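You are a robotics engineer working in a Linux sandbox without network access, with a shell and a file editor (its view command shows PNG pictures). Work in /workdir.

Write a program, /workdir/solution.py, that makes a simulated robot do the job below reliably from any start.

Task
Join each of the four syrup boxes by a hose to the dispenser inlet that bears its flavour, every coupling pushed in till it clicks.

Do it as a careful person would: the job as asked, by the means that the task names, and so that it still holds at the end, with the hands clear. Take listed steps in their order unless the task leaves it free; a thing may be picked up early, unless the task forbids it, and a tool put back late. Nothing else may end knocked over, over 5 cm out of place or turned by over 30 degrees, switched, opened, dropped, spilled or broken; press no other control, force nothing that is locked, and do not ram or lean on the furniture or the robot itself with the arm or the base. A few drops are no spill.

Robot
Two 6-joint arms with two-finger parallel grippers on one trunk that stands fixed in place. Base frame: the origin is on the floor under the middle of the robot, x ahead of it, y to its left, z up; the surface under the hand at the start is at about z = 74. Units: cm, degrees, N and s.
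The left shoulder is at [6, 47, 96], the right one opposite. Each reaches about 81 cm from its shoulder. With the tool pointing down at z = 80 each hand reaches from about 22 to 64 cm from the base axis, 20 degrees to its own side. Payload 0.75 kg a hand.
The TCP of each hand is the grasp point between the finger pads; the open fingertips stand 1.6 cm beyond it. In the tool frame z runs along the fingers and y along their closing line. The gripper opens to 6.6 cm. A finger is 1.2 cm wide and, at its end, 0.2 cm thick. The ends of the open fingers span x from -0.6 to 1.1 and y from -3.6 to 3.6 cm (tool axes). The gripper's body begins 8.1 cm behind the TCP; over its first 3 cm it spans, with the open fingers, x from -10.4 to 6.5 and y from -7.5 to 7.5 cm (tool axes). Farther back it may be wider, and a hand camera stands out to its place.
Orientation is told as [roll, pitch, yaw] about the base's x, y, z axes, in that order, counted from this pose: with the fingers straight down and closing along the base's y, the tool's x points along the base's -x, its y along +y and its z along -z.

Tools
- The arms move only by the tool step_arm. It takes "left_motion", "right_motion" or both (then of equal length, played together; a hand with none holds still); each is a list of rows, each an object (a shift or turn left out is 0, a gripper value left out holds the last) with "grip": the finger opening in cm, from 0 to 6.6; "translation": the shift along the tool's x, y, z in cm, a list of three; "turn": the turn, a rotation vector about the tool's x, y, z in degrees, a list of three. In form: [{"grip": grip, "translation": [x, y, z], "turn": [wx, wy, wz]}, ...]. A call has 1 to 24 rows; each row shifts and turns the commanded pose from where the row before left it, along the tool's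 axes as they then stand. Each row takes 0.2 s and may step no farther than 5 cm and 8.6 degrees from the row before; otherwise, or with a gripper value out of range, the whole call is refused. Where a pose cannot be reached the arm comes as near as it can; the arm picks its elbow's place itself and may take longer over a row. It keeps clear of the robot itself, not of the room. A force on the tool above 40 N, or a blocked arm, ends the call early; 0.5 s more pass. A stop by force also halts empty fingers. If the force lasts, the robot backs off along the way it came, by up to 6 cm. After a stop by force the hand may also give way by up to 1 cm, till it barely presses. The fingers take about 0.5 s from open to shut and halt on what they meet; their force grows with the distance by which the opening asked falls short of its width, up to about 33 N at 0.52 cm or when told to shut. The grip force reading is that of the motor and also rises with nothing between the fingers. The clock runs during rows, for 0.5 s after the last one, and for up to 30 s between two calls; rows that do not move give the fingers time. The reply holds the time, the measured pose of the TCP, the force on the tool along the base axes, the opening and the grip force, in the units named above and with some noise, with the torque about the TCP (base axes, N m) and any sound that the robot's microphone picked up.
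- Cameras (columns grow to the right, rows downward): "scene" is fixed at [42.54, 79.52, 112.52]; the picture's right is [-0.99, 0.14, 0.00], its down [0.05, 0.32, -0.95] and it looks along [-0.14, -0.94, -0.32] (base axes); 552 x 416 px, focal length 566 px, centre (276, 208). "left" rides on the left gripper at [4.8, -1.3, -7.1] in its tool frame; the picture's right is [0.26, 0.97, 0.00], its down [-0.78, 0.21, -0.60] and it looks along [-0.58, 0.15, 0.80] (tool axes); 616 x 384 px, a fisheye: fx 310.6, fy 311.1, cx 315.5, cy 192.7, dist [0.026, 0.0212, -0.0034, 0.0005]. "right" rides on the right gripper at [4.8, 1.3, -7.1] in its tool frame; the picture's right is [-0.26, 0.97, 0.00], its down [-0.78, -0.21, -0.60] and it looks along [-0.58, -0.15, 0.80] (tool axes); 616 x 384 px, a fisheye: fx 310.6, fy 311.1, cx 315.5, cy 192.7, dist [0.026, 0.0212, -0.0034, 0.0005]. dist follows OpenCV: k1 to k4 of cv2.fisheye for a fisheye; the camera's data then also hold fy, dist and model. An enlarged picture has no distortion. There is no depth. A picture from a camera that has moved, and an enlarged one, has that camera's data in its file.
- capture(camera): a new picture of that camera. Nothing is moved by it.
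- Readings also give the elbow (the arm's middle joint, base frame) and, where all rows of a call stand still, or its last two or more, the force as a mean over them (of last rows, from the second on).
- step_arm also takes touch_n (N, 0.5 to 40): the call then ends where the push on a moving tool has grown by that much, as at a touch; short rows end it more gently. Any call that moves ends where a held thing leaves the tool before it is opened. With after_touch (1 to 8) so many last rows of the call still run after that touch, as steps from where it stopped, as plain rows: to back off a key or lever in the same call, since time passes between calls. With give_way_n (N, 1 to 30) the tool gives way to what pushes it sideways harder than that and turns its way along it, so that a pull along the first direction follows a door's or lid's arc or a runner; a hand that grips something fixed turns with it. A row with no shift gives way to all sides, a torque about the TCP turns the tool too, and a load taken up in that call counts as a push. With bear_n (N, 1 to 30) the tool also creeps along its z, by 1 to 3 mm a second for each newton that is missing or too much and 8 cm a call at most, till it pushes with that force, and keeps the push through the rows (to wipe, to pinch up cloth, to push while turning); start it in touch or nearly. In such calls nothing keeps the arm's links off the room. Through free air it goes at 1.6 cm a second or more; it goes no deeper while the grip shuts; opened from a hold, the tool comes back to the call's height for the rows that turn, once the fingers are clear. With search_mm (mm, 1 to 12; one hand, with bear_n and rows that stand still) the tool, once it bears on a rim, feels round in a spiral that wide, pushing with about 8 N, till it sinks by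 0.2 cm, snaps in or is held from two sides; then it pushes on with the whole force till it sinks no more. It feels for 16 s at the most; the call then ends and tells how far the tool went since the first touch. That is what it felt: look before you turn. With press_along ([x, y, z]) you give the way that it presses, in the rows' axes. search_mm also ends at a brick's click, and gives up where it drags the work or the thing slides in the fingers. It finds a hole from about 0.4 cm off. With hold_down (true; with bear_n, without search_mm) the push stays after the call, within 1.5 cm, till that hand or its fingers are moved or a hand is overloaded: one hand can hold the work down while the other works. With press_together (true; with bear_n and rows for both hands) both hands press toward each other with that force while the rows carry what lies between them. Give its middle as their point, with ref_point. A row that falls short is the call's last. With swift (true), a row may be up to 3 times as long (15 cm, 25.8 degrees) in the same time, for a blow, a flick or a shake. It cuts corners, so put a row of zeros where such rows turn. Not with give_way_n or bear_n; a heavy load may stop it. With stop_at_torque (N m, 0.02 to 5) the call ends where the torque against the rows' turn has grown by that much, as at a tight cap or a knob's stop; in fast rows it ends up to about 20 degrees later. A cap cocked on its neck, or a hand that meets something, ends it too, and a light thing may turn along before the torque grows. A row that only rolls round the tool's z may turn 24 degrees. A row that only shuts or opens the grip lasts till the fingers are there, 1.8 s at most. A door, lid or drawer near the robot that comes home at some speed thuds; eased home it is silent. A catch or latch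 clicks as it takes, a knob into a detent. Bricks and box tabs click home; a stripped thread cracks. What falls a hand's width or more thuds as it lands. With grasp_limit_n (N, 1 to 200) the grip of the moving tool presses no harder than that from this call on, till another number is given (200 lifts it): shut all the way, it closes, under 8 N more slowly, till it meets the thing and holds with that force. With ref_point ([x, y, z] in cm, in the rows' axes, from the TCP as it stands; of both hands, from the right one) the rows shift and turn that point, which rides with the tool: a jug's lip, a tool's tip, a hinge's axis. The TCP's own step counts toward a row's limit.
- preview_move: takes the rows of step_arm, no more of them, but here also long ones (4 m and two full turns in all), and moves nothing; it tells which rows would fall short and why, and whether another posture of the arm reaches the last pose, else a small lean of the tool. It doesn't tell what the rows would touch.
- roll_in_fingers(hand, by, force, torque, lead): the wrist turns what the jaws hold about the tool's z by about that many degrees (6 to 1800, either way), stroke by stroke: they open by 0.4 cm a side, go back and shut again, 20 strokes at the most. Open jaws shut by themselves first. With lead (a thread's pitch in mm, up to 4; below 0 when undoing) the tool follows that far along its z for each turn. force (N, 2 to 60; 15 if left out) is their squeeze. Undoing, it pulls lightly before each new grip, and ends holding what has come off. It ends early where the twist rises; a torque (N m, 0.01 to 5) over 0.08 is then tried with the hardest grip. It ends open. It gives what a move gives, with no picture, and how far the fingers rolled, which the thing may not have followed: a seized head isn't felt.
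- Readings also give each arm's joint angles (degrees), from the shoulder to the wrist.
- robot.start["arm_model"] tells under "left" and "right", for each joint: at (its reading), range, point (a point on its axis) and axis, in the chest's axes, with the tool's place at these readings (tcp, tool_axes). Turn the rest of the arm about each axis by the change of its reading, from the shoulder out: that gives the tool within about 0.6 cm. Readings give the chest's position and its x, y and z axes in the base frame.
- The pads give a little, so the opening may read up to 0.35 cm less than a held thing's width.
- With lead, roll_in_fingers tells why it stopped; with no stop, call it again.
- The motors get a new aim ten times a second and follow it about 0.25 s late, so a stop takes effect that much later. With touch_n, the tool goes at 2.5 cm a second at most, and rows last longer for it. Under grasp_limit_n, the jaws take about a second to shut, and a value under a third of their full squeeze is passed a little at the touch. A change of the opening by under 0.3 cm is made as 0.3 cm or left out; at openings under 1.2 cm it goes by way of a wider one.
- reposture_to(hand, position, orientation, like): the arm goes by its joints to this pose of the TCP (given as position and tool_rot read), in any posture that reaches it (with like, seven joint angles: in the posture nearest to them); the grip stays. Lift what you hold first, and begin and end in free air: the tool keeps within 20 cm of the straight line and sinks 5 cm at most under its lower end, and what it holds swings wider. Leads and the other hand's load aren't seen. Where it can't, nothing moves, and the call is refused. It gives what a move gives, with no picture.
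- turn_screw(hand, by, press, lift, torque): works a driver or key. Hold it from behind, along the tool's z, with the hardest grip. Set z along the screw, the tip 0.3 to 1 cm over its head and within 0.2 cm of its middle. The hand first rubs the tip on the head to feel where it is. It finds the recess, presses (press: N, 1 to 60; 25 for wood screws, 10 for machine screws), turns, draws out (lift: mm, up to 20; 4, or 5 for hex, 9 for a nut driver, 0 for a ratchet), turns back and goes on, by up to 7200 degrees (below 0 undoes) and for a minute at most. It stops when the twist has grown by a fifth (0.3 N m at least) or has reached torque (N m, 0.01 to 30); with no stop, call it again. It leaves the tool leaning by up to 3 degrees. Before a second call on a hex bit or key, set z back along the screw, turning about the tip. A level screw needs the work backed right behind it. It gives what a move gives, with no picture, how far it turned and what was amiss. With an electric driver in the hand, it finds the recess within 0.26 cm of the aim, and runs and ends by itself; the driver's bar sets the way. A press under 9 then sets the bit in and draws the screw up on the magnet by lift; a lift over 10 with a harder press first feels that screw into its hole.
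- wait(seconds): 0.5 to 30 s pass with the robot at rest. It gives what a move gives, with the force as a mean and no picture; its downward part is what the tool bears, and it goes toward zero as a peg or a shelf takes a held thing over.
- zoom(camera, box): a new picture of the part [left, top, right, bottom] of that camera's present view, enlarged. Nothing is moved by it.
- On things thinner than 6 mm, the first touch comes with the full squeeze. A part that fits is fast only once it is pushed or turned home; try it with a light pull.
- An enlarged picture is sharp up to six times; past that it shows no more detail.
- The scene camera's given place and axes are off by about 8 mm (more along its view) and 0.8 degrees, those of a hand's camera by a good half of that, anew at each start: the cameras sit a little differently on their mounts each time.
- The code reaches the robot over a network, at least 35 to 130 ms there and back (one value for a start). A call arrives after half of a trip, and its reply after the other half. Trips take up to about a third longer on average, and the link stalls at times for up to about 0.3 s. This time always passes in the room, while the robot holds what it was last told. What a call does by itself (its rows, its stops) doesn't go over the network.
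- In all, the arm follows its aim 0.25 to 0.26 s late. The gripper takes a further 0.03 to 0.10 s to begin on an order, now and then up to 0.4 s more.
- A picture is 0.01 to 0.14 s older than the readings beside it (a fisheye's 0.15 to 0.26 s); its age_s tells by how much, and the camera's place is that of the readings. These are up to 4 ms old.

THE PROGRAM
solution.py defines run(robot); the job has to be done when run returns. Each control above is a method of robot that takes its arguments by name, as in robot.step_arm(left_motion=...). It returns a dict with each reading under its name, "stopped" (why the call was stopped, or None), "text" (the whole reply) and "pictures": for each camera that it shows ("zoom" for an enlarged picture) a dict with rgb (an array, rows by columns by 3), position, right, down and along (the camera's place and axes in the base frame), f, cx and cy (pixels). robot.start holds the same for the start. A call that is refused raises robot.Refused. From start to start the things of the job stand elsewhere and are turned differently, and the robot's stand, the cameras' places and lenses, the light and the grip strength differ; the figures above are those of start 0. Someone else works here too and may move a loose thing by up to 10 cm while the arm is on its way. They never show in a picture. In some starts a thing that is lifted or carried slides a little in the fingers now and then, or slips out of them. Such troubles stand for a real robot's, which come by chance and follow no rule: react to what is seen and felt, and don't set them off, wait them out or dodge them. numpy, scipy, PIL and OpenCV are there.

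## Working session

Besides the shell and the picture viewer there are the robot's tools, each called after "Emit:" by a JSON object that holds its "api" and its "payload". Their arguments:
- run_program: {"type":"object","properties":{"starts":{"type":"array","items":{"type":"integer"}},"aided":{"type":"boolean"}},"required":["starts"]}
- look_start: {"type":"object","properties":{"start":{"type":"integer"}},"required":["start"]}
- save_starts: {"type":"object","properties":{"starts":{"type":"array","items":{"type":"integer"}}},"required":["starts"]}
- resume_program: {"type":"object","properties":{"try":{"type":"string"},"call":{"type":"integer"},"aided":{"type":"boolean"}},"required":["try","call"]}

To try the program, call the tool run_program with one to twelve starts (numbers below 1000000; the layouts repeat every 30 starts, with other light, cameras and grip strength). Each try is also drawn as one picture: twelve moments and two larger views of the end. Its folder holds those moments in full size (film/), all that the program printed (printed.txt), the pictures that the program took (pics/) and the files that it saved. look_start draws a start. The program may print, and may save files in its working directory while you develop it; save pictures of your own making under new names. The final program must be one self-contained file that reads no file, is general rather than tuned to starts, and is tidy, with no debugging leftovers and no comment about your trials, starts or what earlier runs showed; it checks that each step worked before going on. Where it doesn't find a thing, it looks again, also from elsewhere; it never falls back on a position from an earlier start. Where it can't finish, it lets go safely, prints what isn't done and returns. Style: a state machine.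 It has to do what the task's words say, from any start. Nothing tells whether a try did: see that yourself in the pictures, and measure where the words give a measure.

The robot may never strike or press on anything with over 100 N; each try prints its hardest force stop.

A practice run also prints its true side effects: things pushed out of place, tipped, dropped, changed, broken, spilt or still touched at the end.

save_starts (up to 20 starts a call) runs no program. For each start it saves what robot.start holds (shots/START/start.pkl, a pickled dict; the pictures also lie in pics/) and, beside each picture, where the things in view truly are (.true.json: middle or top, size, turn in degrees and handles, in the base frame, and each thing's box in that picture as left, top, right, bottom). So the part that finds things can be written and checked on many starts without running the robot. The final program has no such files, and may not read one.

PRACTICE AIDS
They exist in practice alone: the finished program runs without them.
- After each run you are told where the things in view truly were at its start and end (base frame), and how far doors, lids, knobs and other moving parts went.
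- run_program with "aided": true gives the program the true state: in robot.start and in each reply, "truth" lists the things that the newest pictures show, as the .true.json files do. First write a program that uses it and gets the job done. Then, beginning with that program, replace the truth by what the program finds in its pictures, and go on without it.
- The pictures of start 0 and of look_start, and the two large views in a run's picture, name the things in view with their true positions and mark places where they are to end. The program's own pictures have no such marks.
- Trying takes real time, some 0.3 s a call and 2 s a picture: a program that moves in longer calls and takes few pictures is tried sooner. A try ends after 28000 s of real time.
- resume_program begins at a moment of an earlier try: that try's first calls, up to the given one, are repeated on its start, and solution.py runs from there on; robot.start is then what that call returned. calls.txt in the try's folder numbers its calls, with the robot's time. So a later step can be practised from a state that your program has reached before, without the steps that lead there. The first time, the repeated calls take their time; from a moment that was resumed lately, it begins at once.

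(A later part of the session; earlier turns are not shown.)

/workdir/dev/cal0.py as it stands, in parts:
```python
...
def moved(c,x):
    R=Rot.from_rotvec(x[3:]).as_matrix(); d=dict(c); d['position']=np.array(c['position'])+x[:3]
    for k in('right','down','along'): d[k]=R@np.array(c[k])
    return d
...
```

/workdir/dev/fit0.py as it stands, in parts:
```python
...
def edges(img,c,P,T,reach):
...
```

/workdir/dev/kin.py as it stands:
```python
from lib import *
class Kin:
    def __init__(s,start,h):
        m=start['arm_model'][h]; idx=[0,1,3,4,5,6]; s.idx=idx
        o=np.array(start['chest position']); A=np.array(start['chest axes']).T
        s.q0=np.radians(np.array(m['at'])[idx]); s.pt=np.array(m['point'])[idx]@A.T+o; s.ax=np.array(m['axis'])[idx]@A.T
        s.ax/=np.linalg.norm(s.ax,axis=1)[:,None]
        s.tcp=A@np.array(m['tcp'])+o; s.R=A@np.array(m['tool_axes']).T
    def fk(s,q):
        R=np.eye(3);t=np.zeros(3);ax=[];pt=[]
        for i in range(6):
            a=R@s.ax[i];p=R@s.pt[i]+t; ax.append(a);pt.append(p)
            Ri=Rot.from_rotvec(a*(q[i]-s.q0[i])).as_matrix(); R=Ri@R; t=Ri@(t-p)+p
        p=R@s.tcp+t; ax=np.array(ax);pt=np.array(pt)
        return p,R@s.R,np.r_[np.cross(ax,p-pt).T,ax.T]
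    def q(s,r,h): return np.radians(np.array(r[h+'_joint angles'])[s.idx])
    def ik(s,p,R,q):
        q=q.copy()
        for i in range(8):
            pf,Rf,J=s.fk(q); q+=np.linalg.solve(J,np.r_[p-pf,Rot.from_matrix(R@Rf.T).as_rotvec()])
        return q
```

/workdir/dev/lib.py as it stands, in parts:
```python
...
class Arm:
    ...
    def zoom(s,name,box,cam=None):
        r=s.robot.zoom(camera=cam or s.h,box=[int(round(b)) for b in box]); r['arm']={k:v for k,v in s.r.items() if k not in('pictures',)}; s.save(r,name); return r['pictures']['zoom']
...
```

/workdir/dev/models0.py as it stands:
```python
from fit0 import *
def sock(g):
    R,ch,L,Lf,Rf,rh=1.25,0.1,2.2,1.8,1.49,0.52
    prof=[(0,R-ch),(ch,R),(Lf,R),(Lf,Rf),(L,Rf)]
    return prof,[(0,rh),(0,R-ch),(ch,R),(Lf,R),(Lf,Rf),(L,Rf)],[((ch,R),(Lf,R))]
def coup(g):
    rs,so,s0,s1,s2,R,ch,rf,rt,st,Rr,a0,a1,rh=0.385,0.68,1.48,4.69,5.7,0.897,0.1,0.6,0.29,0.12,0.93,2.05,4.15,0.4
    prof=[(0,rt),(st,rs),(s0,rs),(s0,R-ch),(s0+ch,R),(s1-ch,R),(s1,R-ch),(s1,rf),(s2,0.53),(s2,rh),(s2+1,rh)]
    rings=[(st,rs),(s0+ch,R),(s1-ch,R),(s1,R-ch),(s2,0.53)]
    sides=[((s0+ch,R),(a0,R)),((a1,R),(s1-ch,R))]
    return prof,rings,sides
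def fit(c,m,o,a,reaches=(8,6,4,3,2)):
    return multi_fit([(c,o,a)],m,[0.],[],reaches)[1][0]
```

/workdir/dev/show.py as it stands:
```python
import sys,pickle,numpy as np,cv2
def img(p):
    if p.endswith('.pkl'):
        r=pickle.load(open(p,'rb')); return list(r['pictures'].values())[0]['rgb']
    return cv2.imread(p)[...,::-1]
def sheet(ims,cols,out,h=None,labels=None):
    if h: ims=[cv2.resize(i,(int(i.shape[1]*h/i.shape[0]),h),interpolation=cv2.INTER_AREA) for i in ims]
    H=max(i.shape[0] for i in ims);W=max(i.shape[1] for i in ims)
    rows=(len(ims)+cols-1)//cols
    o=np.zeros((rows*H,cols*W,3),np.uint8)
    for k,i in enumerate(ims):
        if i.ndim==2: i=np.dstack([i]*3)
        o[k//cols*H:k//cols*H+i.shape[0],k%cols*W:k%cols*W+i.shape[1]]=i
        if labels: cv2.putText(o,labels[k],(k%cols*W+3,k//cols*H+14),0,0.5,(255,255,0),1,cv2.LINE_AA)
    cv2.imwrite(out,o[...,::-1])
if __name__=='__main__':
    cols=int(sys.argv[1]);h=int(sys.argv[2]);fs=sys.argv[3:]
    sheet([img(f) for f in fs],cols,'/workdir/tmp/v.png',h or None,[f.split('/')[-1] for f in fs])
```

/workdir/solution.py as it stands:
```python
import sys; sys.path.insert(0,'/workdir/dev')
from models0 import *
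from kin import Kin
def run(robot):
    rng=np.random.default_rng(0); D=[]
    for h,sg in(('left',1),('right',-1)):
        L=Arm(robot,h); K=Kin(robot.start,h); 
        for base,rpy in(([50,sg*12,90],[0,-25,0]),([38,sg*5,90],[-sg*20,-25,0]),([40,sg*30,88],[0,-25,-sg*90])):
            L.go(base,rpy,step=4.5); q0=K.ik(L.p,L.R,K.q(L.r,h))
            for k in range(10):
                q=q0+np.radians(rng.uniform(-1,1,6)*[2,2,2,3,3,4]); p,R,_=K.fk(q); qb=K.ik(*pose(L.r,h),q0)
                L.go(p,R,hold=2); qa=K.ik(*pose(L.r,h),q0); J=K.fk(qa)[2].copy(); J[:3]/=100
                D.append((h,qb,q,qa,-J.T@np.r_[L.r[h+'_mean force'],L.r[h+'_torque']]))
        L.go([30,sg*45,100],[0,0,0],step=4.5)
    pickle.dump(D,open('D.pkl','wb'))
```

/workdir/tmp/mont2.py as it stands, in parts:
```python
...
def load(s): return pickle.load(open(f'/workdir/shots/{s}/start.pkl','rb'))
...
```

```bash
mkdir -p /workdir/dev/parts; cd /workdir/dev/parts; cat > a_head.py <<'E'
"""Joins each syrup box by a hose to the dispenser inlet of its flavour.

Units are cm, N and radians; places are in the base frame unless a name says otherwise.
"""
import itertools
from dataclasses import dataclass, field
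from typing import NamedTuple

import cv2
import numpy as np
from scipy import ndimage, sparse
from scipy.sparse.csgraph import dijkstra
from scipy.spatial.transform import Rotation

TABLE = 74.0
SOCKET_HEIGHT = TABLE + 4.2
X, Y, UP = np.eye(3)


# ------------------------------------------------------------------ geometry

def unit(v):
    return v / np.linalg.norm(v, axis=-1, keepdims=True)


def turn(rotation_vector):
    return Rotation.from_rotvec(rotation_vector).as_matrix()


def turn_vector(matrix):
    return Rotation.from_matrix(matrix).as_rotvec()


def turn_between(a, b):
    """The smallest rotation that takes the direction a to b."""
    normal = np.cross(a, b)
    sine = np.linalg.norm(normal) + 1e-12
    return turn(normal / sine * np.arctan2(sine, a @ b))


def heading(angle):
    return np.array([np.cos(angle), np.sin(angle), 0.0])


def axes_along(axis):
    """Rows: the axis, the level direction to its left, and the one above both."""
    left = unit(np.cross(UP, axis))
    return np.array([axis, left, np.cross(axis, left)])


def grid(*ranges):
    return np.stack(np.meshgrid(*ranges, indexing='ij'), -1).reshape(-1, len(ranges))


class Pose(NamedTuple):
    """A place of the TCP; the columns of `axes` are the tool's axes."""
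    position: np.ndarray
    axes: np.ndarray

    def shifted(self, by):
        return Pose(self.position + by, self.axes)

    def to_base(self, points):
        return self.position + points @ self.axes.T

    def to_tool(self, points):
        return (points - self.position) @ self.axes


class Line(NamedTuple):
    """A round part: its front end, and the axis from there into the part."""
    origin: np.ndarray
    axis: np.ndarray

    def at(self, distance):
        return self.origin + distance * self.axis

    def to_base(self, pose):
        return Line(pose.to_base(self.origin), pose.axes @ self.axis)

    def to_tool(self, pose):
        return Line(pose.to_tool(self.origin), self.axis @ pose.axes)


HAND_DOWN = np.diag([-1.0, 1.0, -1.0])


def hand_axes(forward, tilt, roll=0.0):
    """Tool axes for a hand that faces `forward`, leans back by `tilt` and to its right by `roll` degrees."""
    lean = turn(np.radians(roll) * X) @ turn(-np.radians(tilt) * Y)
    return axes_along(forward).T @ lean @ HAND_DOWN


E
cat > b_vision.py <<'E'
# ------------------------------------------------------------------ pictures and outline fitting

class Picture:
    """An image with the model of the camera that took it."""

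    def __init__(self, data):
        self.rgb = data['rgb']
        self.size = np.array(self.rgb.shape[1::-1])
        self.eye = np.array(data['position'], float)
        self.axes = np.array([data['right'], data['down'], data['along']], float)
        self.focal = np.array([data['f'], data.get('fy', data['f'])])
        self.centre = np.array([data['cx'], data['cy']])
        self.fisheye = data['dist'] if data.get('model') == 'fisheye' else None
        self.log = np.log(cv2.GaussianBlur(self.rgb.astype('f4'), (0, 0), 0.8) + 15)

    def project(self, points):
        local = (points - self.eye) @ self.axes.T
        sideways, ahead = local[..., :2], local[..., 2:]
        if self.fisheye is None:
            return self.centre + self.focal * sideways / np.maximum(ahead, 1e-3)
        radius = np.linalg.norm(sideways, axis=-1, keepdims=True) + 1e-9
        angle = np.arctan2(radius, ahead)
        bent = angle * np.polyval([*self.fisheye[::-1], 1], angle ** 2)
        return self.centre + self.focal * sideways * bent / radius

    def shows(self, pixels, margin=3):
        return ((pixels > margin) & (pixels < self.size - margin)).all(-1)

    def pixels_per_cm(self, point):
        return np.linalg.norm(self.project(point + 0.1 * self.axes[0]) - self.project(point)) * 10


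def sample(image, pixels):
    """Values of an image at a two-dimensional array of places."""
    return cv2.remap(image, (pixels - 0.5).astype('f4'), None, cv2.INTER_LINEAR, borderMode=cv2.BORDER_REPLICATE)


@dataclass
class Lathe:
    """A turned shape, given by pairs (distance from its front end, radius)."""
    profile: list
    rims: list
    flanks: list

    def hides(self, line, eye, points):
        """Which of the points lie behind this shape as seen from the eye."""
        steps = np.r_[0.03, np.arange(0.06, 7, 0.07)][:, None]
        local = (points[:, None] + steps * unit(eye - points)[:, None] - line.origin) @ axes_along(line.axis).T
        lengths, radii = np.array(self.profile).T
        radius = np.interp(local[..., 0], lengths + 1e-6 * np.arange(len(lengths)), radii, left=0, right=0)
        return (np.hypot(local[..., 1], local[..., 2]) < radius - 0.004).any(1)

    def outline(self, line, eye):
        """Points of the visible edges, and the edges' directions there."""
        frame = axes_along(line.axis)
        seen_from = frame @ (eye - line.origin)
        facing = np.arctan2(seen_from[2], seen_from[1])
        rows = []
        around = facing + (np.arange(40) + 0.5) * np.pi / 20
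        for length, radius in self.rims:
            rows += [(length, radius * np.cos(a), radius * np.sin(a), 0, -np.sin(a), np.cos(a)) for a in around]
        for first, last, radius in self.flanks:
            half = np.arccos(min(1, radius / np.hypot(*seen_from[1:])))
            for a, length in itertools.product((facing - half, facing + half), np.arange(first, last, 0.12)):
                rows.append((length, radius * np.cos(a), radius * np.sin(a), 1, 0, 0))
        rows = np.array(rows)
        points, tangents = line.origin + rows[:, :3] @ frame, rows[:, 3:] @ frame
        visible = ~self.hides(line, eye, points)
        return points[visible], tangents[visible]


SOCKET = Lathe(profile=[(0, 1.15), (0.1, 1.25), (1.8, 1.25), (1.8, 1.49), (2.2, 1.49)],
               rims=[(0, 0.52), (0, 1.15), (0.1, 1.25), (1.8, 1.25), (1.8, 1.49), (2.2, 1.49)],
               flanks=[(0.2, 1.8, 1.25)])
COUPLING = Lathe(profile=[(0, 0.29), (0.12, 0.385), (1.48, 0.385), (1.48, 0.8), (1.58, 0.9), (4.59, 0.9), (4.69, 0.8),
                          (4.69, 0.6), (5.7, 0.53), (5.7, 0.4), (6.7, 0.4)],
                 rims=[(0.12, 0.385), (1.58, 0.9), (4.59, 0.9), (4.69, 0.8), (5.7, 0.53)],
                 flanks=[(1.64, 2.05, 0.9), (2.2, 4.1, 0.92), (4.2, 4.59, 0.9)])
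SOCKET_LENGTH = 2.2
STEM_LENGTH = 1.48
COUPLING_MIDDLE = 3.1
COUPLING_LENGTH = 5.7


def edge_normals(picture, points, tangents):
    pixels = picture.project(points)
    along = unit(picture.project(points + 0.01 * tangents) - pixels)
    return pixels, np.c_[-along[:, 1], along[:, 0]]


def likely_lines(picture, shape, guess, shifts, axes, blur, count):
    """Those of the shifted and turned guesses whose outlines agree best with the picture's edges."""
    middle = shape.profile[-1][0] / 2
    sigma = blur * picture.pixels_per_cm(guess.at(middle))
    smooth = cv2.GaussianBlur(picture.log, (0, 0), max(0.5, sigma / 3))
    dx, dy = (cv2.Sobel(smooth, -1, *order, scale=sigma / 8) for order in ((1, 0), (0, 1)))
    tensor = np.dstack([(dx * dx - dy * dy).sum(2), 2 * (dx * dy).sum(2), (dx * dx + dy * dy).sum(2)])
    tensor = cv2.GaussianBlur(tensor[..., :2] / (tensor[..., 2:] + 0.004), (0, 0), sigma)
    found = []
    for axis in axes:
        line = Line(guess.at(middle) - middle * axis, axis)
        points, tangents = shape.outline(line, picture.eye)
        nx, ny = edge_normals(picture, points, tangents)[1].T
        pixels = picture.project(points + shifts[:, None])
        agreement = (sample(tensor, pixels) * np.c_[nx * nx - ny * ny, 2 * nx * ny]).sum(2)
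        scores = (agreement * picture.shows(pixels)).mean(1)
        found += [(scores[i], Line(line.origin + shifts[i], axis)) for i in np.argsort(-scores)[:20 * count]]
    lines = []
    for _, line in sorted(found, key=lambda item: -item[0]):
        if all(np.linalg.norm(line.origin - other.origin) > 4 * blur for other in lines):
            lines.append(line)
    return lines[:count]


def nearest_edges(picture, pixels, normals, reach):
    """For each pixel the offset of the clearest edge nearby along its normal, and whether there is one."""
    offsets = np.arange(-reach - 2, reach + 2.1, 0.5)
    across = pixels[:, None] + normals[:, None] * offsets[:, None]
    along = normals[:, None, ::-1] * [2, -2]
    values = sum(sample(picture.log, across + side * along) for side in (-1, 0, 1)) / 3
    slope, offsets = np.linalg.norm(values[:, 4:] - values[:, :-4], axis=2), offsets[3:-3]
    before, here, after = slope[:, :-2], slope[:, 1:-1], slope[:, 2:]
    merit = ((here > before) & (here >= after)) * np.minimum(here, 0.3) * np.exp(-(offsets / reach) ** 2)
    best = np.arange(len(pixels)), merit.argmax(1)
    fraction = 0.25 * (after - before)[best] / np.maximum((2 * here - before - after)[best], 1e-6)
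    return offsets[best[1]] + fraction, (merit[best] > 0) & (here[best] > 0.05)


def refine(picture, shape, line, fixed_axis=False, covered=None):
    """Fits the shape's outline to the edges; returns its line and the share of the outline that met one."""
    scale = picture.pixels_per_cm(line.at(1))
    damping = np.diag([2, 2, 2] + [1e9 if fixed_axis else 50] * 2)
    share = 0.0
    for reach in np.maximum(np.array([0.14, 0.1, 0.07, 0.05, 0.035, 0.025, 0.025]) * scale, 2):
        points, tangents = shape.outline(line, picture.eye)
        usable = picture.shows(picture.project(points), 5)
        if covered is not None:
            usable &= ~covered(points)
        if usable.sum() < 30:
            return line, 0.0
        points = points[usable]
        pixels, normals = edge_normals(picture, points, tangents[usable])
        offsets, present = nearest_edges(picture, pixels, normals, reach)
        pivots = axes_along(line.axis)[1:]
        moves = [*np.eye(3), *(np.cross(pivot, points - line.origin) for pivot in pivots)]
        slopes = np.array([((picture.project(points + 1e-3 * move) - pixels) * normals).sum(1) for move in moves]) * 1e3
        change = np.zeros(5)
        for _ in range(6):
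            misses = offsets - change @ slopes
            weighted = slopes * present / (1 + (misses / max(reach / 4, 0.6)) ** 2)
            change = np.linalg.solve(weighted @ slopes.T + damping, weighted @ offsets)
        line = Line(line.origin + change[:3], turn(change[3:] @ pivots) @ line.axis)
        share = np.mean(present & (np.abs(misses) < 1))
    return line, share


def locate(picture, shape, guess, shifts, axes, blur=0.07, count=4, covered=None):
    """The best fit of the shape among the shifts and axes around the guess, and its share of met edges."""
    starts = likely_lines(picture, shape, guess, shifts, axes, blur, count)
    return max((refine(picture, shape, start, covered=covered) for start in starts), key=lambda fit: fit[1])


def shifts_in_view(picture, point, sideways, deep, step=0.1):
    """Shifts of a point: finely across the line of sight, coarsely along it."""
    across = np.arange(-sideways, sideways + 1e-6, step)
    return grid(np.arange(-deep, deep + 1e-6, 0.5), across, across) @ axes_along(unit(point - picture.eye))


def axes_near(axis, yaws=(0,), pitches=(0,)):
    _, left, up = axes_along(axis)
    return [turn(np.radians(yaw * up + pitch * left)) @ axis for yaw in yaws for pitch in pitches]


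E
cat > c_arm.py <<'E'
# ------------------------------------------------------------------ the arms

class Arm:
    """One arm: its kinematics, its newest readings and the pose that it is told to keep."""
    JOINTS = [0, 1, 3, 4, 5, 6]
    STIFFNESS = np.array([75, 230, 250, 55, 90, 17]) * 100.0
    REACH = 58.5
    LEAST_WRIST_BEND = np.radians(14)

    def __init__(self, robot, name):
        self.robot, self.name = robot, name
        self.side = 1 if name == 'left' else -1
        model = robot.start['arm_model'][name]
        chest = Pose(np.array(robot.start['chest position']), np.array(robot.start['chest axes']).T)
        self.home_angles = np.radians(model['at'])[self.JOINTS]
        self.limits = np.radians(model['range'])[self.JOINTS]
        self.pivots = chest.to_base(np.array(model['point'])[self.JOINTS])
        self.hinges = unit(np.array(model['axis'])[self.JOINTS] @ chest.axes.T)
        self.home = Pose(chest.to_base(np.array(model['tcp'])), chest.axes @ np.array(model['tool_axes']).T)
        self.shoulder = self.pivots[1]
        self.wrist = self.home.to_tool(self.pivots[4])
        self.read(robot.start)
        self.aim = self.pose
        self.camera = self.pose.to_tool(np.array(robot.start['pictures'][name]['position']))

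    def read(self, reply):
        self.reply = reply
        rotation = Rotation.from_euler('xyz', reply[self.name + '_tool_rot'], degrees=True).as_matrix()
        self.pose = Pose(np.array(reply[self.name + '_position']), rotation @ HAND_DOWN)
        self.angles = np.radians(reply[self.name + '_joint angles'])[self.JOINTS]
        self.opening = reply[self.name + '_opening']

    def forward(self, angles):
        """The tool's pose and the Jacobian at these joint angles."""
        rotation, shift, hinges, pivots = np.eye(3), np.zeros(3), [], []
        steps = turn(self.hinges * (angles - self.home_angles)[:, None])
        for hinge, pivot, step in zip(self.hinges, self.pivots, steps):
            hinges.append(rotation @ hinge)
            pivots.append(rotation @ pivot + shift)
            rotation = rotation @ step
            shift = pivots[-1] - rotation @ pivot
        pose = Pose(rotation @ self.home.position + shift, rotation @ self.home.axes)
        return pose, np.c_[np.cross(hinges, pose.position - pivots), hinges].T

    def solve(self, pose):
        """The joint angles for a pose, with the elbow up and the wrist bent downward."""
        angles = self.home_angles.copy()
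        now, wanted = self.pivots[4] - self.shoulder, pose.to_base(self.wrist) - self.shoulder
        angles[0] += self.hinges[0, 2] * (np.arctan2(wanted[1], wanted[0]) - np.arctan2(now[1], now[0]))
        for _ in range(6):
            reached, jacobian = self.forward(angles)
            wrist = reached.to_base(self.wrist)
            slopes = jacobian[:3, :3] + np.cross(jacobian[3:, :3].T, wrist - reached.position).T
            angles[:3] += np.clip(np.linalg.solve(slopes, self.shoulder + wanted - wrist), -0.6, 0.6)
        angles[3:] = 0
        straight, jacobian = self.forward(angles)
        forearm, hinge, fingers = jacobian[3:, 3:].T
        frame = np.array([forearm, hinge, np.cross(forearm, hinge)])
        rest = frame @ pose.axes @ straight.axes.T @ frame.T
        angles[3:] = Rotation.from_matrix(rest).as_euler('XYX') * [1, 1, np.sign(forearm @ fingers)]
        return angles

    def stretch(self, pose):
        return np.linalg.norm(pose.to_base(self.wrist) - self.shoulder)

    def reaches(self, pose):
        if not 22 < self.stretch(pose) < self.REACH:
            return False
        angles = self.solve(pose)
        within = (angles > self.limits[:, 0] + 0.1) & (angles < self.limits[:, 1] - 0.1)
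        return within.all() and angles[4] > self.LEAST_WRIST_BEND

    def route(self, start, goal):
        """Poses along a smooth motion of the joints that does not sag below the straight way."""
        first, last = self.solve(start), self.solve(goal)
        count = int(np.degrees(np.abs(last - first).max()) / 4) + 1
        poses = []
        for share in np.arange(1, count) / count:
            pose = self.forward(first + share * (last - first))[0]
            height = start.position[2] + share * (goal.position[2] - start.position[2])
            poses.append(pose.shifted(max(0, height - pose.position[2]) * UP))
        return poses + [goal]

    def follow(self, poses, step=4.5, rest=1, grip=None, **options):
        """Goes straight from pose to pose; returns whether the arm got through without a stop."""
        rows, aims = [], [self.aim]
        for goal in poses:
            start = aims[-1]
            shift, spin = goal.position - start.position, turn_vector(start.axes.T @ goal.axes)
            count = int(max(np.linalg.norm(shift) / step, np.linalg.norm(spin) / np.radians(1.8 * step))) + 1
            for _ in range(count):
                rows.append({'translation': list(shift @ aims[-1].axes / count), 'turn': list(np.degrees(spin) / count)})
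                aims.append(Pose(aims[-1].position + shift / count, aims[-1].axes @ turn(spin / count)))
        rows += [{} for _ in range(rest)]
        if grip is not None:
            rows[0]['grip'] = grip
        for first in range(0, len(rows), 24):
            self.read(self.robot.step_arm(**{self.name + '_motion': rows[first:first + 24]}, **options))
            if self.reply['stopped'] or 'out of reach' in self.reply['text']:
                self.aim = self.pose
                if 'lies on the row' in self.reply['text']:
                    way = unit(aims[-1].position - aims[0].position)
                    self.aim = aims[0].shifted((self.pose.position - aims[0].position) @ way * way)
                return False
        self.aim = aims[-1]
        return True

    def correct(self, goal, **options):
        """Moves the aim by what the readings lack of the goal, which makes up for friction and sag."""
        aim = Pose(self.aim.position + goal.position - self.pose.position, goal.axes @ self.pose.axes.T @ self.aim.axes)
        return self.follow([aim], step=1.5, **options)

    def grip(self, opening):
        self.follow([], grip=opening)

    def pressing(self, pose, force, point):
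        """The aim at which the soft joints, held at this pose, exert this force through this point."""
        angles = self.solve(pose)
        reached, jacobian = self.forward(angles)
        torques = jacobian.T @ np.r_[force, np.cross(point - pose.position, force)]
        return angles + torques / self.STIFFNESS

    def picture(self):
        return Picture(self.robot.capture(camera=self.name)['pictures'][self.name])

    def close_up(self, overview, point, radius):
        """An enlarged picture of the surroundings of a point in the overview."""
        half = np.clip(radius * overview.pixels_per_cm(point), 52, 150)
        centre = np.clip(overview.project(point), half, overview.size - half)
        box = [int(value) for value in (*(centre - half), *(centre + half))]
        return Picture(self.robot.zoom(camera=self.name, box=box)['pictures']['zoom'])


E
cd /workdir; cat > tmp/t_ik.py <<'E'
import sys,pickle,types
exec(open('dev/parts/a_head.py').read()+open('dev/parts/b_vision.py').read()+open('dev/parts/c_arm.py').read())
np.set_printoptions(precision=2,suppress=True,linewidth=200)
rb=types.SimpleNamespace(start=pickle.load(open('shots/11/start.pkl','rb')))
import glob,time
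for h in('left','right'):
    a=Arm(rb,h); print(a.wrist,a.camera,a.shoulder)
    for f in sorted(glob.glob(f'runs/006_start11/{h}*.pkl'))[::4]:
        a.read(pickle.load(open(f,'rb'))['arm']); t=time.time(); q=a.solve(a.pose); t=time.time()-t; P=a.forward(q)[0]
        print(np.degrees(a.angles),np.degrees(q-a.angles),P.position-a.pose.position,np.degrees(turn_vector(P.axes@a.pose.axes.T)),'%.4f'%t)
E
python3 tmp/t_ik.py
```

```text
[  0.    -0.01 -19.97] [ 4.75 -1.31 -7.12] [ 6.01 47.   95.98]
[ 31.7   3.7 129.  -19.3  35.   68.5] [ 0.04 -0.01 -0.08  0.05  0.08  0.  ] [ 0. -0. -0.] [-0. -0. -0.] 0.0015
[28.1 22.7 88.8  7.2 65.6 14.3] [ 0.06 -0.03  0.08 -0.06 -0.01  0.06] [-0.  0. -0.] [-0. -0. -0.] 0.0011
[ 52.7   0.  115.9 -15.9  54.2  83.1] [-0.03  0.   -0.03 -0.01 -0.04  0.07] [ 0. -0. -0.] [-0.01 -0.   -0.  ] 0.0011
[53.9 34.7 75.2 -5.2 53.9 31.2] [-0.01 -0.05  0.02 -0.04  0.    0.01] [-0. -0. -0.] [-0. -0. -0.] 0.0011
[ 34.7  10.4 105.9  28.3  62.1 -77.3] [ 0.01 -0.02 -0.02 -0.06 -0.02  0.04] [-0.    0.01 -0.  ] [ 0.01 -0.   -0.  ] 0.0011
[ 48.3  25.3  95.    8.2  58.7 -34.8] [-0.04 -0.08  0.12  0.02 -0.07  0.06] [-0.    0.01 -0.  ] [ 0. -0. -0.] 0.0011
[ 28.6   1.4 109.3  10.2  61.1 -77.2] [ 0.   -0.01 -0.01 -0.   -0.    0.  ] [-0.01  0.01 -0.  ] [ 0.01 -0.    0.  ] 0.0010
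[ -0.01   0.   -19.98] [ 4.8   1.34 -7.2 ] [  6.01 -47.    95.98]
[48.3 19.5 88.6 -0.1 61.2 42.4] [ 0.05  0.   -0.07 -0.02  0.05  0.04] [-0. -0. -0.] [-0. -0.  0.] 0.0011
[ 58.7  11.  119.1 -31.2  57.9  97.7] [-0.01 -0.02 -0.01  0.08  0.1   0.01] [ 0.   -0.01  0.  ] [-0.01  0.   -0.  ] 0.0011
[ 40.6  18.2  94.4 -10.   64.5  68.4] [ 0.   -0.04  0.01 -0.03  0.    0.04] [-0.   -0.01 -0.  ] [-0.01  0.    0.  ] 0.0011
[ 34.9  -3.8 130.   -6.2  40.4  58.9] [ 0.08 -0.04 -0.05 -0.14  0.09  0.21] [-0. -0. -0.] [-0.01  0.   -0.  ] 0.0011
[  15.1    7.9  120.3   35.1   58.4 -101. ] [-0.01 -0.09  0.08 -0.   -0.05 -0.08] [-0.01  0.02  0.01] [0.01 0.   0.  ] 0.0011
[ 29.4   7.8 108.6   3.9  52.  -43.7] [ 0.02 -0.07 -0.04 -0.05  0.08  0.14] [-0.01  0.01 -0.  ] [0. 0. 0.] 0.0010
[ 36.7  15.  105.3  18.9  45.6 -70.5] [ 0.02 -0.08 -0.04 -0.01  0.03  0.01] [-0.02  0.01  0.  ] [0.01 0.   0.  ] 0.0011
```

```bash
cd /workdir/dev/parts; python3 - <<'E'
s=open('b_vision.py').read()
s=s.replace('''    def shows(self''','''    def ray(self, pixel):
        sideways = (np.asarray(pixel) - self.centre) / self.focal
        if self.fisheye is None:
            return unit(np.r_[sideways, 1]) @ self.axes
        angle = bent = np.linalg.norm(sideways) + 1e-9
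        for _ in range(8):
            angle = bent / np.polyval([*self.fisheye[::-1], 1], angle ** 2)
        return np.r_[sideways / bent * np.sin(angle), np.cos(angle)] @ self.axes

    def shows(self''')
s+='''# ------------------------------------------------------------------ sockets

# Colours as log(red / green), log(blue / green).
FLAVOURS = {'lemon': (0.17, -1.5), 'grape': (0.3, 0.85), 'mint': (-0.9, -0.4), 'peach': (0.65, -0.8)}


def colour_likeness(picture, flavour):
    colour = np.array(FLAVOURS[flavour], 'f4')
    chroma = (picture.log[..., ::2] - picture.log[..., 1:2]) / (colour @ colour)
    return np.clip(chroma @ colour - 1.5 * np.abs(chroma @ (colour[::-1] * [1, -1])), 0, 1).astype('f4')


def colour_spots(picture, flavour, pixels_per_cm):
    """Rays to the socket-sized spots of a flavour's colour, the clearest first."""
    likeness = colour_likeness(picture, flavour)
    inner, outer = (cv2.GaussianBlur(likeness, (0, 0), width * pixels_per_cm) for width in (0.8, 1.6))
    contrast = inner - outer
    peaks = np.argwhere((contrast > 0.03) & (contrast == ndimage.maximum_filter(contrast, int(2 * pixels_per_cm))))
    return [picture.ray(peak[::-1] + 0.5) for peak in sorted(peaks, key=lambda peak: -contrast[tuple(peak)])]


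def fit_socket(picture, flavour, middle, axes, deep):
    """The socket of this flavour whose middle lies near the given one, or None."""
    guess = Line(middle - SOCKET_LENGTH / 2 * axes[len(axes) // 2], axes[len(axes) // 2])
    line, share = locate(picture, SOCKET, guess, shifts_in_view(picture, middle, 0.9, deep), axes)
    face = line.origin + 0.85 * np.array([heading(a) for a in np.arange(0, 6.2, 0.3)])[:, [2, 0, 1]] @ axes_along(line.axis)
    coloured = np.median(sample(colour_likeness(picture, flavour), picture.project(face[None]))) > 0.2
    return line if coloured and share > SOCKET_SHARE else None


SOCKET_SHARE = 0.45


'''
open('b_vision.py','w').write(s)
E
cat > d_hand.py <<'E'
# ------------------------------------------------------------------ handling a coupling

class Setback(Exception):
    """A step did not work; the job goes on from a new look at the table."""


class Grasp(NamedTuple):
    tilt: float
    roll: float = 0.0
    place: float = COUPLING_MIDDLE
    opening: float = 3.4

    def pose(self, coupling):
        """Where the TCP is when the fingertips reach just down to the coupling's underside."""
        upright = hand_axes(-coupling.axis, 0, self.roll)
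        height = 1.0 + 0.5 * self.opening * abs(np.sin(np.radians(self.roll)))
        return Pose(coupling.at(self.place) - height * upright[:, 2], hand_axes(-coupling.axis, self.tilt, self.roll))


def plugging_pose(held, socket, gap, roll):
    """The pose that puts the tip of a coupling, held as given, `gap` before a socket."""
    axes = hand_axes(socket.axis, np.degrees(np.arctan2(-held.axis[2], held.axis[0])), roll)
    axes = turn_between(axes @ -held.axis, socket.axis) @ axes
    return Pose(socket.at(-gap) - axes @ held.origin, axes)


def backed_off(pose, distance):
    return pose.shifted(pose.axes @ [0.2 * distance, 0, -distance])


def see_lying(arm, guess, spread):
    picture = arm.close_up(arm.picture(), guess.at(COUPLING_MIDDLE), 3.2 + spread)
    shifts = shifts_in_view(picture, guess.at(COUPLING_MIDDLE), spread, 1.5)
    return locate(picture, COUPLING, guess, shifts, axes_near(guess.axis, (-8, 0, 8)))


def see_held(arm, picture, held):
    """The coupling between the fingers, in the tool's axes; `held` tells about where it is."""
    guess = held.to_base(arm.pose)
    shifts = grid(np.arange(-1.2, 1.21, 0.1), np.arange(-0.6, 0.61, 0.1), np.arange(-0.8, 0.81, 0.2))
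    pitched = [turn(np.radians(pitch) * arm.pose.axes[:, 1]) @ guess.axis for pitch in (-16, -8, 0, 8, 16)]
    line, share = locate(picture, COUPLING, guess, shifts @ axes_along(guess.axis), pitched)
    return line.to_tool(arm.pose), share


def pick(arm, coupling, grasp):
    arm.follow(arm.route(arm.aim, backed_off(grasp.pose(coupling), 6)), grip=4.5)
    coupling, share = see_lying(arm, coupling, 2.0)
    note('lying', coupling, share)
    arm.correct(backed_off(grasp.pose(coupling), 3.5))
    coupling, share = see_lying(arm, coupling, 0.5)
    note('lying', coupling, share)
    goal = grasp.pose(coupling)
    arm.correct(goal.shifted(2.2 * UP), grip=grasp.opening)
    arm.correct(goal.shifted(1.2 * UP))
    arm.correct(goal.shifted(-0.4 * UP), touch_n=6)
    note('down', arm.pose.position - goal.position)
    arm.grip(0)
    held = coupling.to_tool(arm.pose)
    arm.follow([arm.aim.shifted(5 * UP)], step=2)
    held, share = see_held(arm, arm.close_up(arm.picture(), arm.pose.to_base(held.at(2.5)), 4), held)
    note('held', held, share, arm.opening)
    return held


def align(arm, held, socket, flavour, roll):
    arm.follow(arm.route(arm.aim, plugging_pose(held, socket, 5, roll).shifted(1.5 * UP)))
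    overview, middle = arm.picture(), socket.at(1.1)
    distance = np.linalg.norm(middle - overview.eye)
    spots = [overview.eye + distance * ray for ray in colour_spots(overview, flavour, overview.pixels_per_cm(middle))]
    for spot in sorted(spots, key=lambda spot: np.linalg.norm(spot - middle))[:3]:
        found = fit_socket(arm.close_up(overview, spot, 3), flavour, spot, axes_near(socket.axis, (-8, 0, 8)), 2.5)
        note('socket', spot, found)
        if found:
            socket = found
            break
    arm.follow([plugging_pose(held, socket, 3.8, roll)], step=2)
    for gap in (2.8, 1.8, 1.1, 0.5):
        arm.correct(plugging_pose(held, socket, gap, roll))
        picture = arm.close_up(overview, overview.eye + 10 * overview.ray((320, 175)), 3.8)
        coupling, held_share = refine(picture, COUPLING, held.to_base(arm.pose))
        held = coupling.to_tool(arm.pose)
        socket, share = refine(picture, SOCKET, socket, gap < 2, lambda points: COUPLING.hides(coupling, picture.eye, points))
        note('align', gap, held, held_share, socket, share, 'rel', axes_along(socket.axis) @ (coupling.origin - socket.origin),
             np.degrees(axes_along(socket.axis) @ -coupling.axis)[1:])
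    return held, socket


def push(arm, held, socket):
    start, axis = arm.pose, socket.axis
    drag = arm.solve(arm.aim) - arm.solve(start)

    def aim(force, ahead=0.0):
        pose = start.shifted(((arm.pose.position - start.position) @ axis + ahead) * axis)
        return arm.forward(arm.pressing(pose, force * axis, pose.to_base(held.at(1))) + drag)[0]

    def tell(*what):
        note('push', *what, 'at', axes_along(axis) @ (arm.pose.to_base(held.origin) - socket.origin), 'F', arm.reply['left_force' if arm.side > 0 else 'right_force'],
             arm.reply['stopped'] or '', [l for l in arm.reply['text'].split('\n') if l.startswith(('heard', 'stops'))], 'reach' in arm.reply['text'])
    for force in (2, 5, 9, 13):
        for _ in range(12):
            before = arm.pose.position
            arm.follow([aim(force, 0.2)], step=2)
            tell(force)
            if (arm.pose.position - before) @ axis < 0.15:
                break
    for force in (18, 24, 30, 37, 44, 52, 60):
        arm.follow([aim((force + 10) / 2), aim(force), aim(force), aim(force), aim((force + 10) / 2), aim(10)], step=4.9)
        tell(force)
        if 'snap' in arm.reply['text']:
            break
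    arm.follow([arm.pose])
    return 'snap' in arm.reply['text']


E
cd /workdir; cat > dev/dbg.py <<'E'
# ---- development helpers
import pickle
np.set_printoptions(precision=2, suppress=True, linewidth=220)
def fmt(a):
    if isinstance(a, Line): return f'L({a.origin} {a.axis})'
    if isinstance(a, (float, np.floating)): return f'{a:.2f}'
    return str(a)
def note(*a):
    with open('log.txt', 'a') as f: print(*[fmt(x) for x in a], file=f)
_count = [0]
def save_img(name, rgb):
    _count[0] += 1
    cv2.imwrite(f'd{_count[0]:03d}_{name}.jpg', rgb[..., ::-1], [1, 88])
def draw_fit(picture, shape, line, text=''):
    im = (255 * (picture.rgb / 255.) ** 0.7).astype('u1').copy()
    for u in picture.project(shape.outline(line, picture.eye)[0]):
        if np.isfinite(u).all() and np.abs(u).max() < 5000: cv2.circle(im, (int(u[0]), int(u[1])), 1, (255, 0, 0), -1)
    cv2.putText(im, text, (5, 40), 0, 0.8, (255, 255, 0), 2)
    return im
_locate, _refine, _inside = locate, refine, [0]
def locate(picture, shape, *a, **k):
    _inside[0] = 1; r = _locate(picture, shape, *a, **k); _inside[0] = 0
    save_img('loc_' + ('S' if shape is SOCKET else 'C'), draw_fit(picture, shape, r[0], f'{r[1]:.2f}')); return r
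def refine(picture, shape, *a, **k):
    r = _refine(picture, shape, *a, **k)
    if not _inside[0]: save_img('ref_' + ('S' if shape is SOCKET else 'C'), draw_fit(picture, shape, r[0], f'{r[1]:.2f}'))
    return r
def truth_marks(things, C=None, S=None):
    C = [] if C is None else C; S = {} if S is None else S
    for t in things:
        if t['name'] == 'syrup hose': hose = t
        if 'coupling' in t['name']:
            c = np.array(t['centre']); k = np.array(hose['corners']); d = np.linalg.norm(k - c, axis=1); a = unit(k[d.argmin()] - c)
            if d.min() < 3.2 and not any(np.linalg.norm(o.at(2.85) - c) < 1 for o in C): C.append(Line(c - 2.85 * a, a))
        if 'box' in t['name']:
            a = heading(np.radians(t['yaw'] + 90)); S[t['name'].split()[0], 'box'] = Line(np.array([*t['centre'][:2], 78.2]) - 11.6 * a, a)
        if 'disp' in t['name']:
            for n, dy in zip(('mint', 'lemon', 'grape', 'peach'), (7.5, 2.5, -2.5, -7.5)): S[n, 'inlet'] = Line(np.array([t['centre'][0] - 11.6, t['centre'][1] + dy, 78.2]), X)
    return C, S
E
cat > dev/build.sh <<'E'
#!/bin/bash
# build.sh [extra files...] -> solution.py
cd /workdir; cat dev/parts/*.py "$@" > solution.py
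E
chmod +x dev/build.sh
cat > dev/exp1.py <<'E'
def run(robot):
    A = {h: Arm(robot, h) for h in ('left', 'right')}
    C, S = truth_marks(robot.start['truth'])
    for h, a in A.items():
        a.follow(a.route(a.aim, Pose(np.array([30, a.side * 20, 100.]), hand_axes(X, 25))))
        truth_marks(robot.capture(camera=h)['truth'], C, S)
        a.follow(a.route(a.aim, Pose(np.array([30, a.side * 40, 100.]), hand_axes(X, 0))))
    for h, flavour, kind in JOBS:
        arm, socket = A[h], S[flavour, kind]; grasp = Grasp(25)
        c = max([c for c in C if c.origin[1] * arm.side > S['lemon', 'inlet'].origin[1] * arm.side - 2.5 * arm.side and arm.reaches(grasp.pose(c)) and c.origin[0] < S['lemon', 'inlet'].origin[0] - 6], key=lambda c: c.origin[0])
        C = [o for o in C if o is not c]
        note('=====', h, flavour, kind, c, socket)
        held = pick(arm, c, grasp)
        rolls = [r for r in np.arange(0, 46, 5) * -arm.side if arm.reaches(plugging_pose(held, socket, -2.5, r))]
        note('rolls', rolls)
        if rolls:
            held, socket = align(arm, held, socket, flavour, rolls[0])
            print(h, flavour, kind, push(arm, held, socket))
        arm.grip(3); arm.follow([backed_off(arm.aim, 8)])
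        arm.follow(arm.route(arm.aim, Pose(np.array([30, arm.side * 40, 100.]), hand_axes(X, 0))))
JOBS = [('left', 'lemon', 'inlet'), ('right', 'peach', 'box')]
E
dev/build.sh dev/dbg.py dev/exp1.py
```

```text
(no output)
```

Emit:
{"api": "run_program", "payload": {"starts": [0], "aided": true}}

```text
start 0: the program ran to its end; ended at 119 s after 94 calls; force stops 3, the hardest at 40 N; side effects: none; picture: runs/019_start0/film.png
truly, at the start (base frame, cm): syrup hose middle [36.1, 21.2, 74.5]; hose coupling middle [31.9, 5.6, 74.9], turned 175.0 degrees; hose coupling middle [38.3, 5.2, 74.9], turned 173.0 degrees; syrup hose middle [46.3, 24.6, 74.5]; hose coupling middle [43.7, 8.7, 74.9], turned -179.0 degrees; hose coupling middle [50.1, 8.9, 74.9], turned 179.0 degrees; syrup hose middle [41.1, -32.2, 74.5]; hose coupling middle [33.7, -17.9, 74.9], turned -165.0 degrees; hose coupling middle [39.8, -16.1, 74.9], turned -166.0 degrees; syrup hose middle [50.7, -34.6, 74.5]; hose coupling middle [45.0, -19.5, 74.9], turned -171.0 degrees; hose coupling middle [51.3, -18.4, 74.9], turned -173.0 degrees; drip mat middle [45.8, -4.6, 74.2], turned -91.0 degrees; mint syrup box middle [66.0, -24.5, 79.7], turned -89.0 degrees; grape syrup box middle [67.9, 15.0, 79.7], turned -90.0 degrees; peach syrup box middle [67.0, -40.4, 79.7], turned -98.0 degrees
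truly, at the end (base frame, cm): syrup hose middle [35.9, 21.2, 74.5]; hose coupling middle [31.9, 5.6, 74.9], turned -3.0 degrees; hose coupling middle [38.0, 5.1, 74.9], turned -179.0 degrees; syrup hose middle [47.2, 15.5, 74.5]; hose coupling middle [41.9, 1.4, 74.9], turned -173.0 degrees; hose coupling middle [53.1, -1.6, 75.3], turned 22.0 degrees; syrup hose middle [41.0, -32.2, 74.5]; hose coupling middle [33.7, -17.9, 74.9], turned -164.0 degrees; hose coupling middle [39.8, -16.1, 74.9], turned -164.0 degrees; syrup hose middle [46.4, -42.8, 74.8]; hose coupling middle [58.2, -32.1, 74.9], turned 140.0 degrees; hose coupling middle [50.1, -28.1, 74.9], turned 171.0 degrees; peach syrup box middle [68.0, -42.1, 79.7], turned -90.0 degrees; lemon syrup box middle [66.7, 28.4, 79.7], turned -93.0 degrees
left lemon inlet False
right peach box False
```

```bash
cd /workdir; d=$(ls -d runs/* | tail -1); cat $d/log.txt | cut -c1-250; python3 dev/show.py 6 308 $d/d0*.jpg
```

```text
===== left lemon inlet L([50.21  6.05 74.9 ] [-0.04  1.    0.  ]) L([56.3 -2.5 78.2] [1. 0. 0.])
lying L([49.79  6.05 74.03] [-0.06  1.    0.03]) 0.84
lying L([49.75  5.95 74.02] [-0.06  1.    0.03]) 0.79
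down [ 0.07 -0.09  0.58]
held L([-2.32 -0.3   2.6 ] [ 0.91  0.   -0.41]) 0.74 1.65
rolls [np.int64(-25), np.int64(-30), np.int64(-35), np.int64(-40), np.int64(-45)]
socket [57.54 -2.96 78.64] None
socket [58.52 -2.02 81.02] None
socket [49.11 14.85 80.84] None
align 2.80 L([-2.22 -0.28  2.58] [ 0.91  0.01 -0.42]) 0.77 L([56.66 -2.51 78.03] [ 1.   -0.02  0.03]) 0.16 rel [-3.14 -0.12  0.3 ] [ 0.93 -1.55]
align 1.80 L([-2.23 -0.25  2.6 ] [ 0.91  0.01 -0.42]) 0.78 L([57.05 -2.62 77.81] [ 1.   -0.02  0.03]) 0.15 rel [-2.12  0.15  0.22] [ 0.   -0.19]
align 1.10 L([-2.2  -0.26  2.6 ] [ 0.91  0.01 -0.42]) 0.76 L([56.49 -2.56 78.03] [ 1.   -0.02  0.03]) 0.16 rel [-0.73 -0.15 -0.31] [-0.18 -0.19]
align 0.50 L([-2.23 -0.24  2.58] [ 0.91  0.01 -0.42]) 0.76 L([56.35 -2.59 78.  ] [ 1.   -0.02  0.03]) 0.18 rel [-0.58 -0.13 -0.26] [-0.28 -0.01]
push 2 at [-0.58 -0.17 -0.26] F [-15.1, 12.7, 1.9]  [] False
push 5 at [-0.57 -0.16 -0.29] F [-20.7, 14.2, 3.2]  [] False
push 9 at [-0.56 -0.15 -0.29] F [-23.2, 12.5, 1.9]  [] False
push 13 at [-0.56 -0.15 -0.29] F [-18.9, 3.3, 2.4]  [] False
push 18 at [-0.53 -0.22 -0.34] F [-8.2, -5.7, 3.4]  [] False
push 24 at [-0.57 -0.28 -0.33] F [4.2, -3.7, 0.2] stopped in row 4 (left hand): the arm was blocked; the commanded pose is now the measured one ['stops so far: 1'] False
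push 30 at [-0.59 -0.2  -0.55] F [-1.2, 3.2, 0.2] stopped in row 5 (left hand): the arm was blocked; the commanded pose is now the measured one ['stops so far: 2'] False
push 37 at [-0.57 -0.14 -0.62] F [-1.5, 2.7, 0.2] stopped in row 5 (left hand): the arm was blocked; the commanded pose is now the measured one ['stops so far: 3'] False
push 44 at [-0.6   0.01 -0.83] F [-0.6, 2.0, -0.1] stopped in row 5 (left hand): the arm was blocked; the commanded pose is now the measured one ['stops so far: 4'] False
push 52 at [-0.6   0.14 -0.87] F [4.0, -4.3, -0.5] stopped in row 5 (left hand): the arm was blocked; the commanded pose is now the measured one ['stops so far: 5'] False
push 60 at [-0.52  0.51 -0.83] F [-2.1, 2.9, 0.1] stopped in row 5 (left hand): the arm was blocked; the commanded pose is now the measured one ['stops so far: 6'] False
===== right peach box L([ 44.57 -16.68  74.9 ] [ 0.15 -0.99  0.  ]) L([ 55.51 -38.79  78.2 ] [ 0.99 -0.14  0.  ])
lying L([ 44.56 -17.35  75.03] [ 0.17 -0.99  0.03]) 0.89
lying L([ 44.5  -17.31  75.07] [ 0.17 -0.98  0.03]) 0.81
down [-0.01  0.04 -0.4 ]
held L([-2.69  0.08  1.81] [ 0.91  0.01 -0.42]) 0.86 1.65
rolls [np.int64(0), np.int64(5), np.int64(10), np.int64(15), np.int64(20), np.int64(25), np.int64(30), np.int64(35), np.int64(40), np.int64(45)]
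socket [ 57.17 -38.63  79.72] None
socket [ 57.65 -38.63  82.  ] None
socket [ 56.65 -42.05  82.23] None
align 2.80 L([-2.71 -0.04  1.84] [ 0.91  0.02 -0.41]) 0.24 L([ 55.64 -38.74  78.14] [ 0.99 -0.15 -0.  ]) 0.17 rel [-2.93 -0.2  -0.  ] [-0.19  0.38]
align 1.80 L([-2.73 -0.07  1.86] [ 0.91  0.   -0.42]) 0.82 L([ 55.59 -38.8   78.1 ] [ 0.99 -0.15 -0.  ]) 0.17 rel [-1.79  0.06 -0.05] [ 1.24 -0.39]
align 1.10 L([-2.71 -0.07  1.85] [ 0.91 -0.   -0.42]) 0.79 L([ 55.82 -38.82  78.1 ] [ 0.99 -0.15 -0.  ]) 0.16 rel [-1.42  0.01  0.1 ] [ 0.05 -0.14]
align 0.50 L([-2.72 -0.02  1.86] [ 0.91 -0.   -0.42]) 0.80 L([ 56.12 -38.86  77.94] [ 0.99 -0.15 -0.  ]) 0.22 rel [-1.24  0.14 -0.17] [-0.09 -0.63]
push 2 at [-1.24  0.17 -0.27] F [-16.3, -0.6, 6.3]  ['stops so far: 6'] False
push 5 at [-1.23  0.18 -0.29] F [-19.8, -1.7, 7.0]  ['stops so far: 6'] False
push 9 at [-1.2   0.18 -0.3 ] F [-20.5, 1.7, 5.1]  ['stops so far: 6'] False
push 13 at [-1.    0.17 -0.27] F [-23.2, 0.8, 3.0]  ['stops so far: 6'] False
push 13 at [-0.86  0.17 -0.22] F [-26.3, 0.8, 2.9]  ['stops so far: 6'] False
push 18 at [-0.85  0.18 -0.31] F [-21.6, 0.4, 5.5]  ['stops so far: 6'] False
push 24 at [-0.85  0.19 -0.33] F [-22.2, 1.1, 5.8]  ['stops so far: 6'] False
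push 30 at [-0.37 -0.7  -0.19] F [-15.7, 0.1, 3.0]  ['stops so far: 6'] False
push 37 at [-0.04 -0.91 -0.22] F [2.6, 0.0, -0.7] stopped in row 3 (right hand): the force on the tool passed its limit at 40 N (the readings are from after the stop); the commanded pose is now the measured one ['stops so far: 7, the hardest at 40 N'
push 44 at [ 0.91 -0.99  0.44] F [-2.5, -1.1, -2.4]  ['stops so far: 7, the hardest at 40 N'] False
push 52 at [ 2.33 -0.8   1.45] F [1.9, 1.2, 0.8] stopped in row 4 (right hand): the force on the tool passed its limit at 40 N (the readings are from after the stop); the commanded pose is now the measured one ['stops so far: 8, the hardest at 40 N']
push 60 at [ 2.92 -0.92  1.25] F [-16.3, 1.6, 9.3] stopped in row 3 (right hand): the force on the tool passed its limit at 40 N (the readings are from after the stop); the commanded pose is now the measured one ['stops so far: 9, the hardest at 40 N
```

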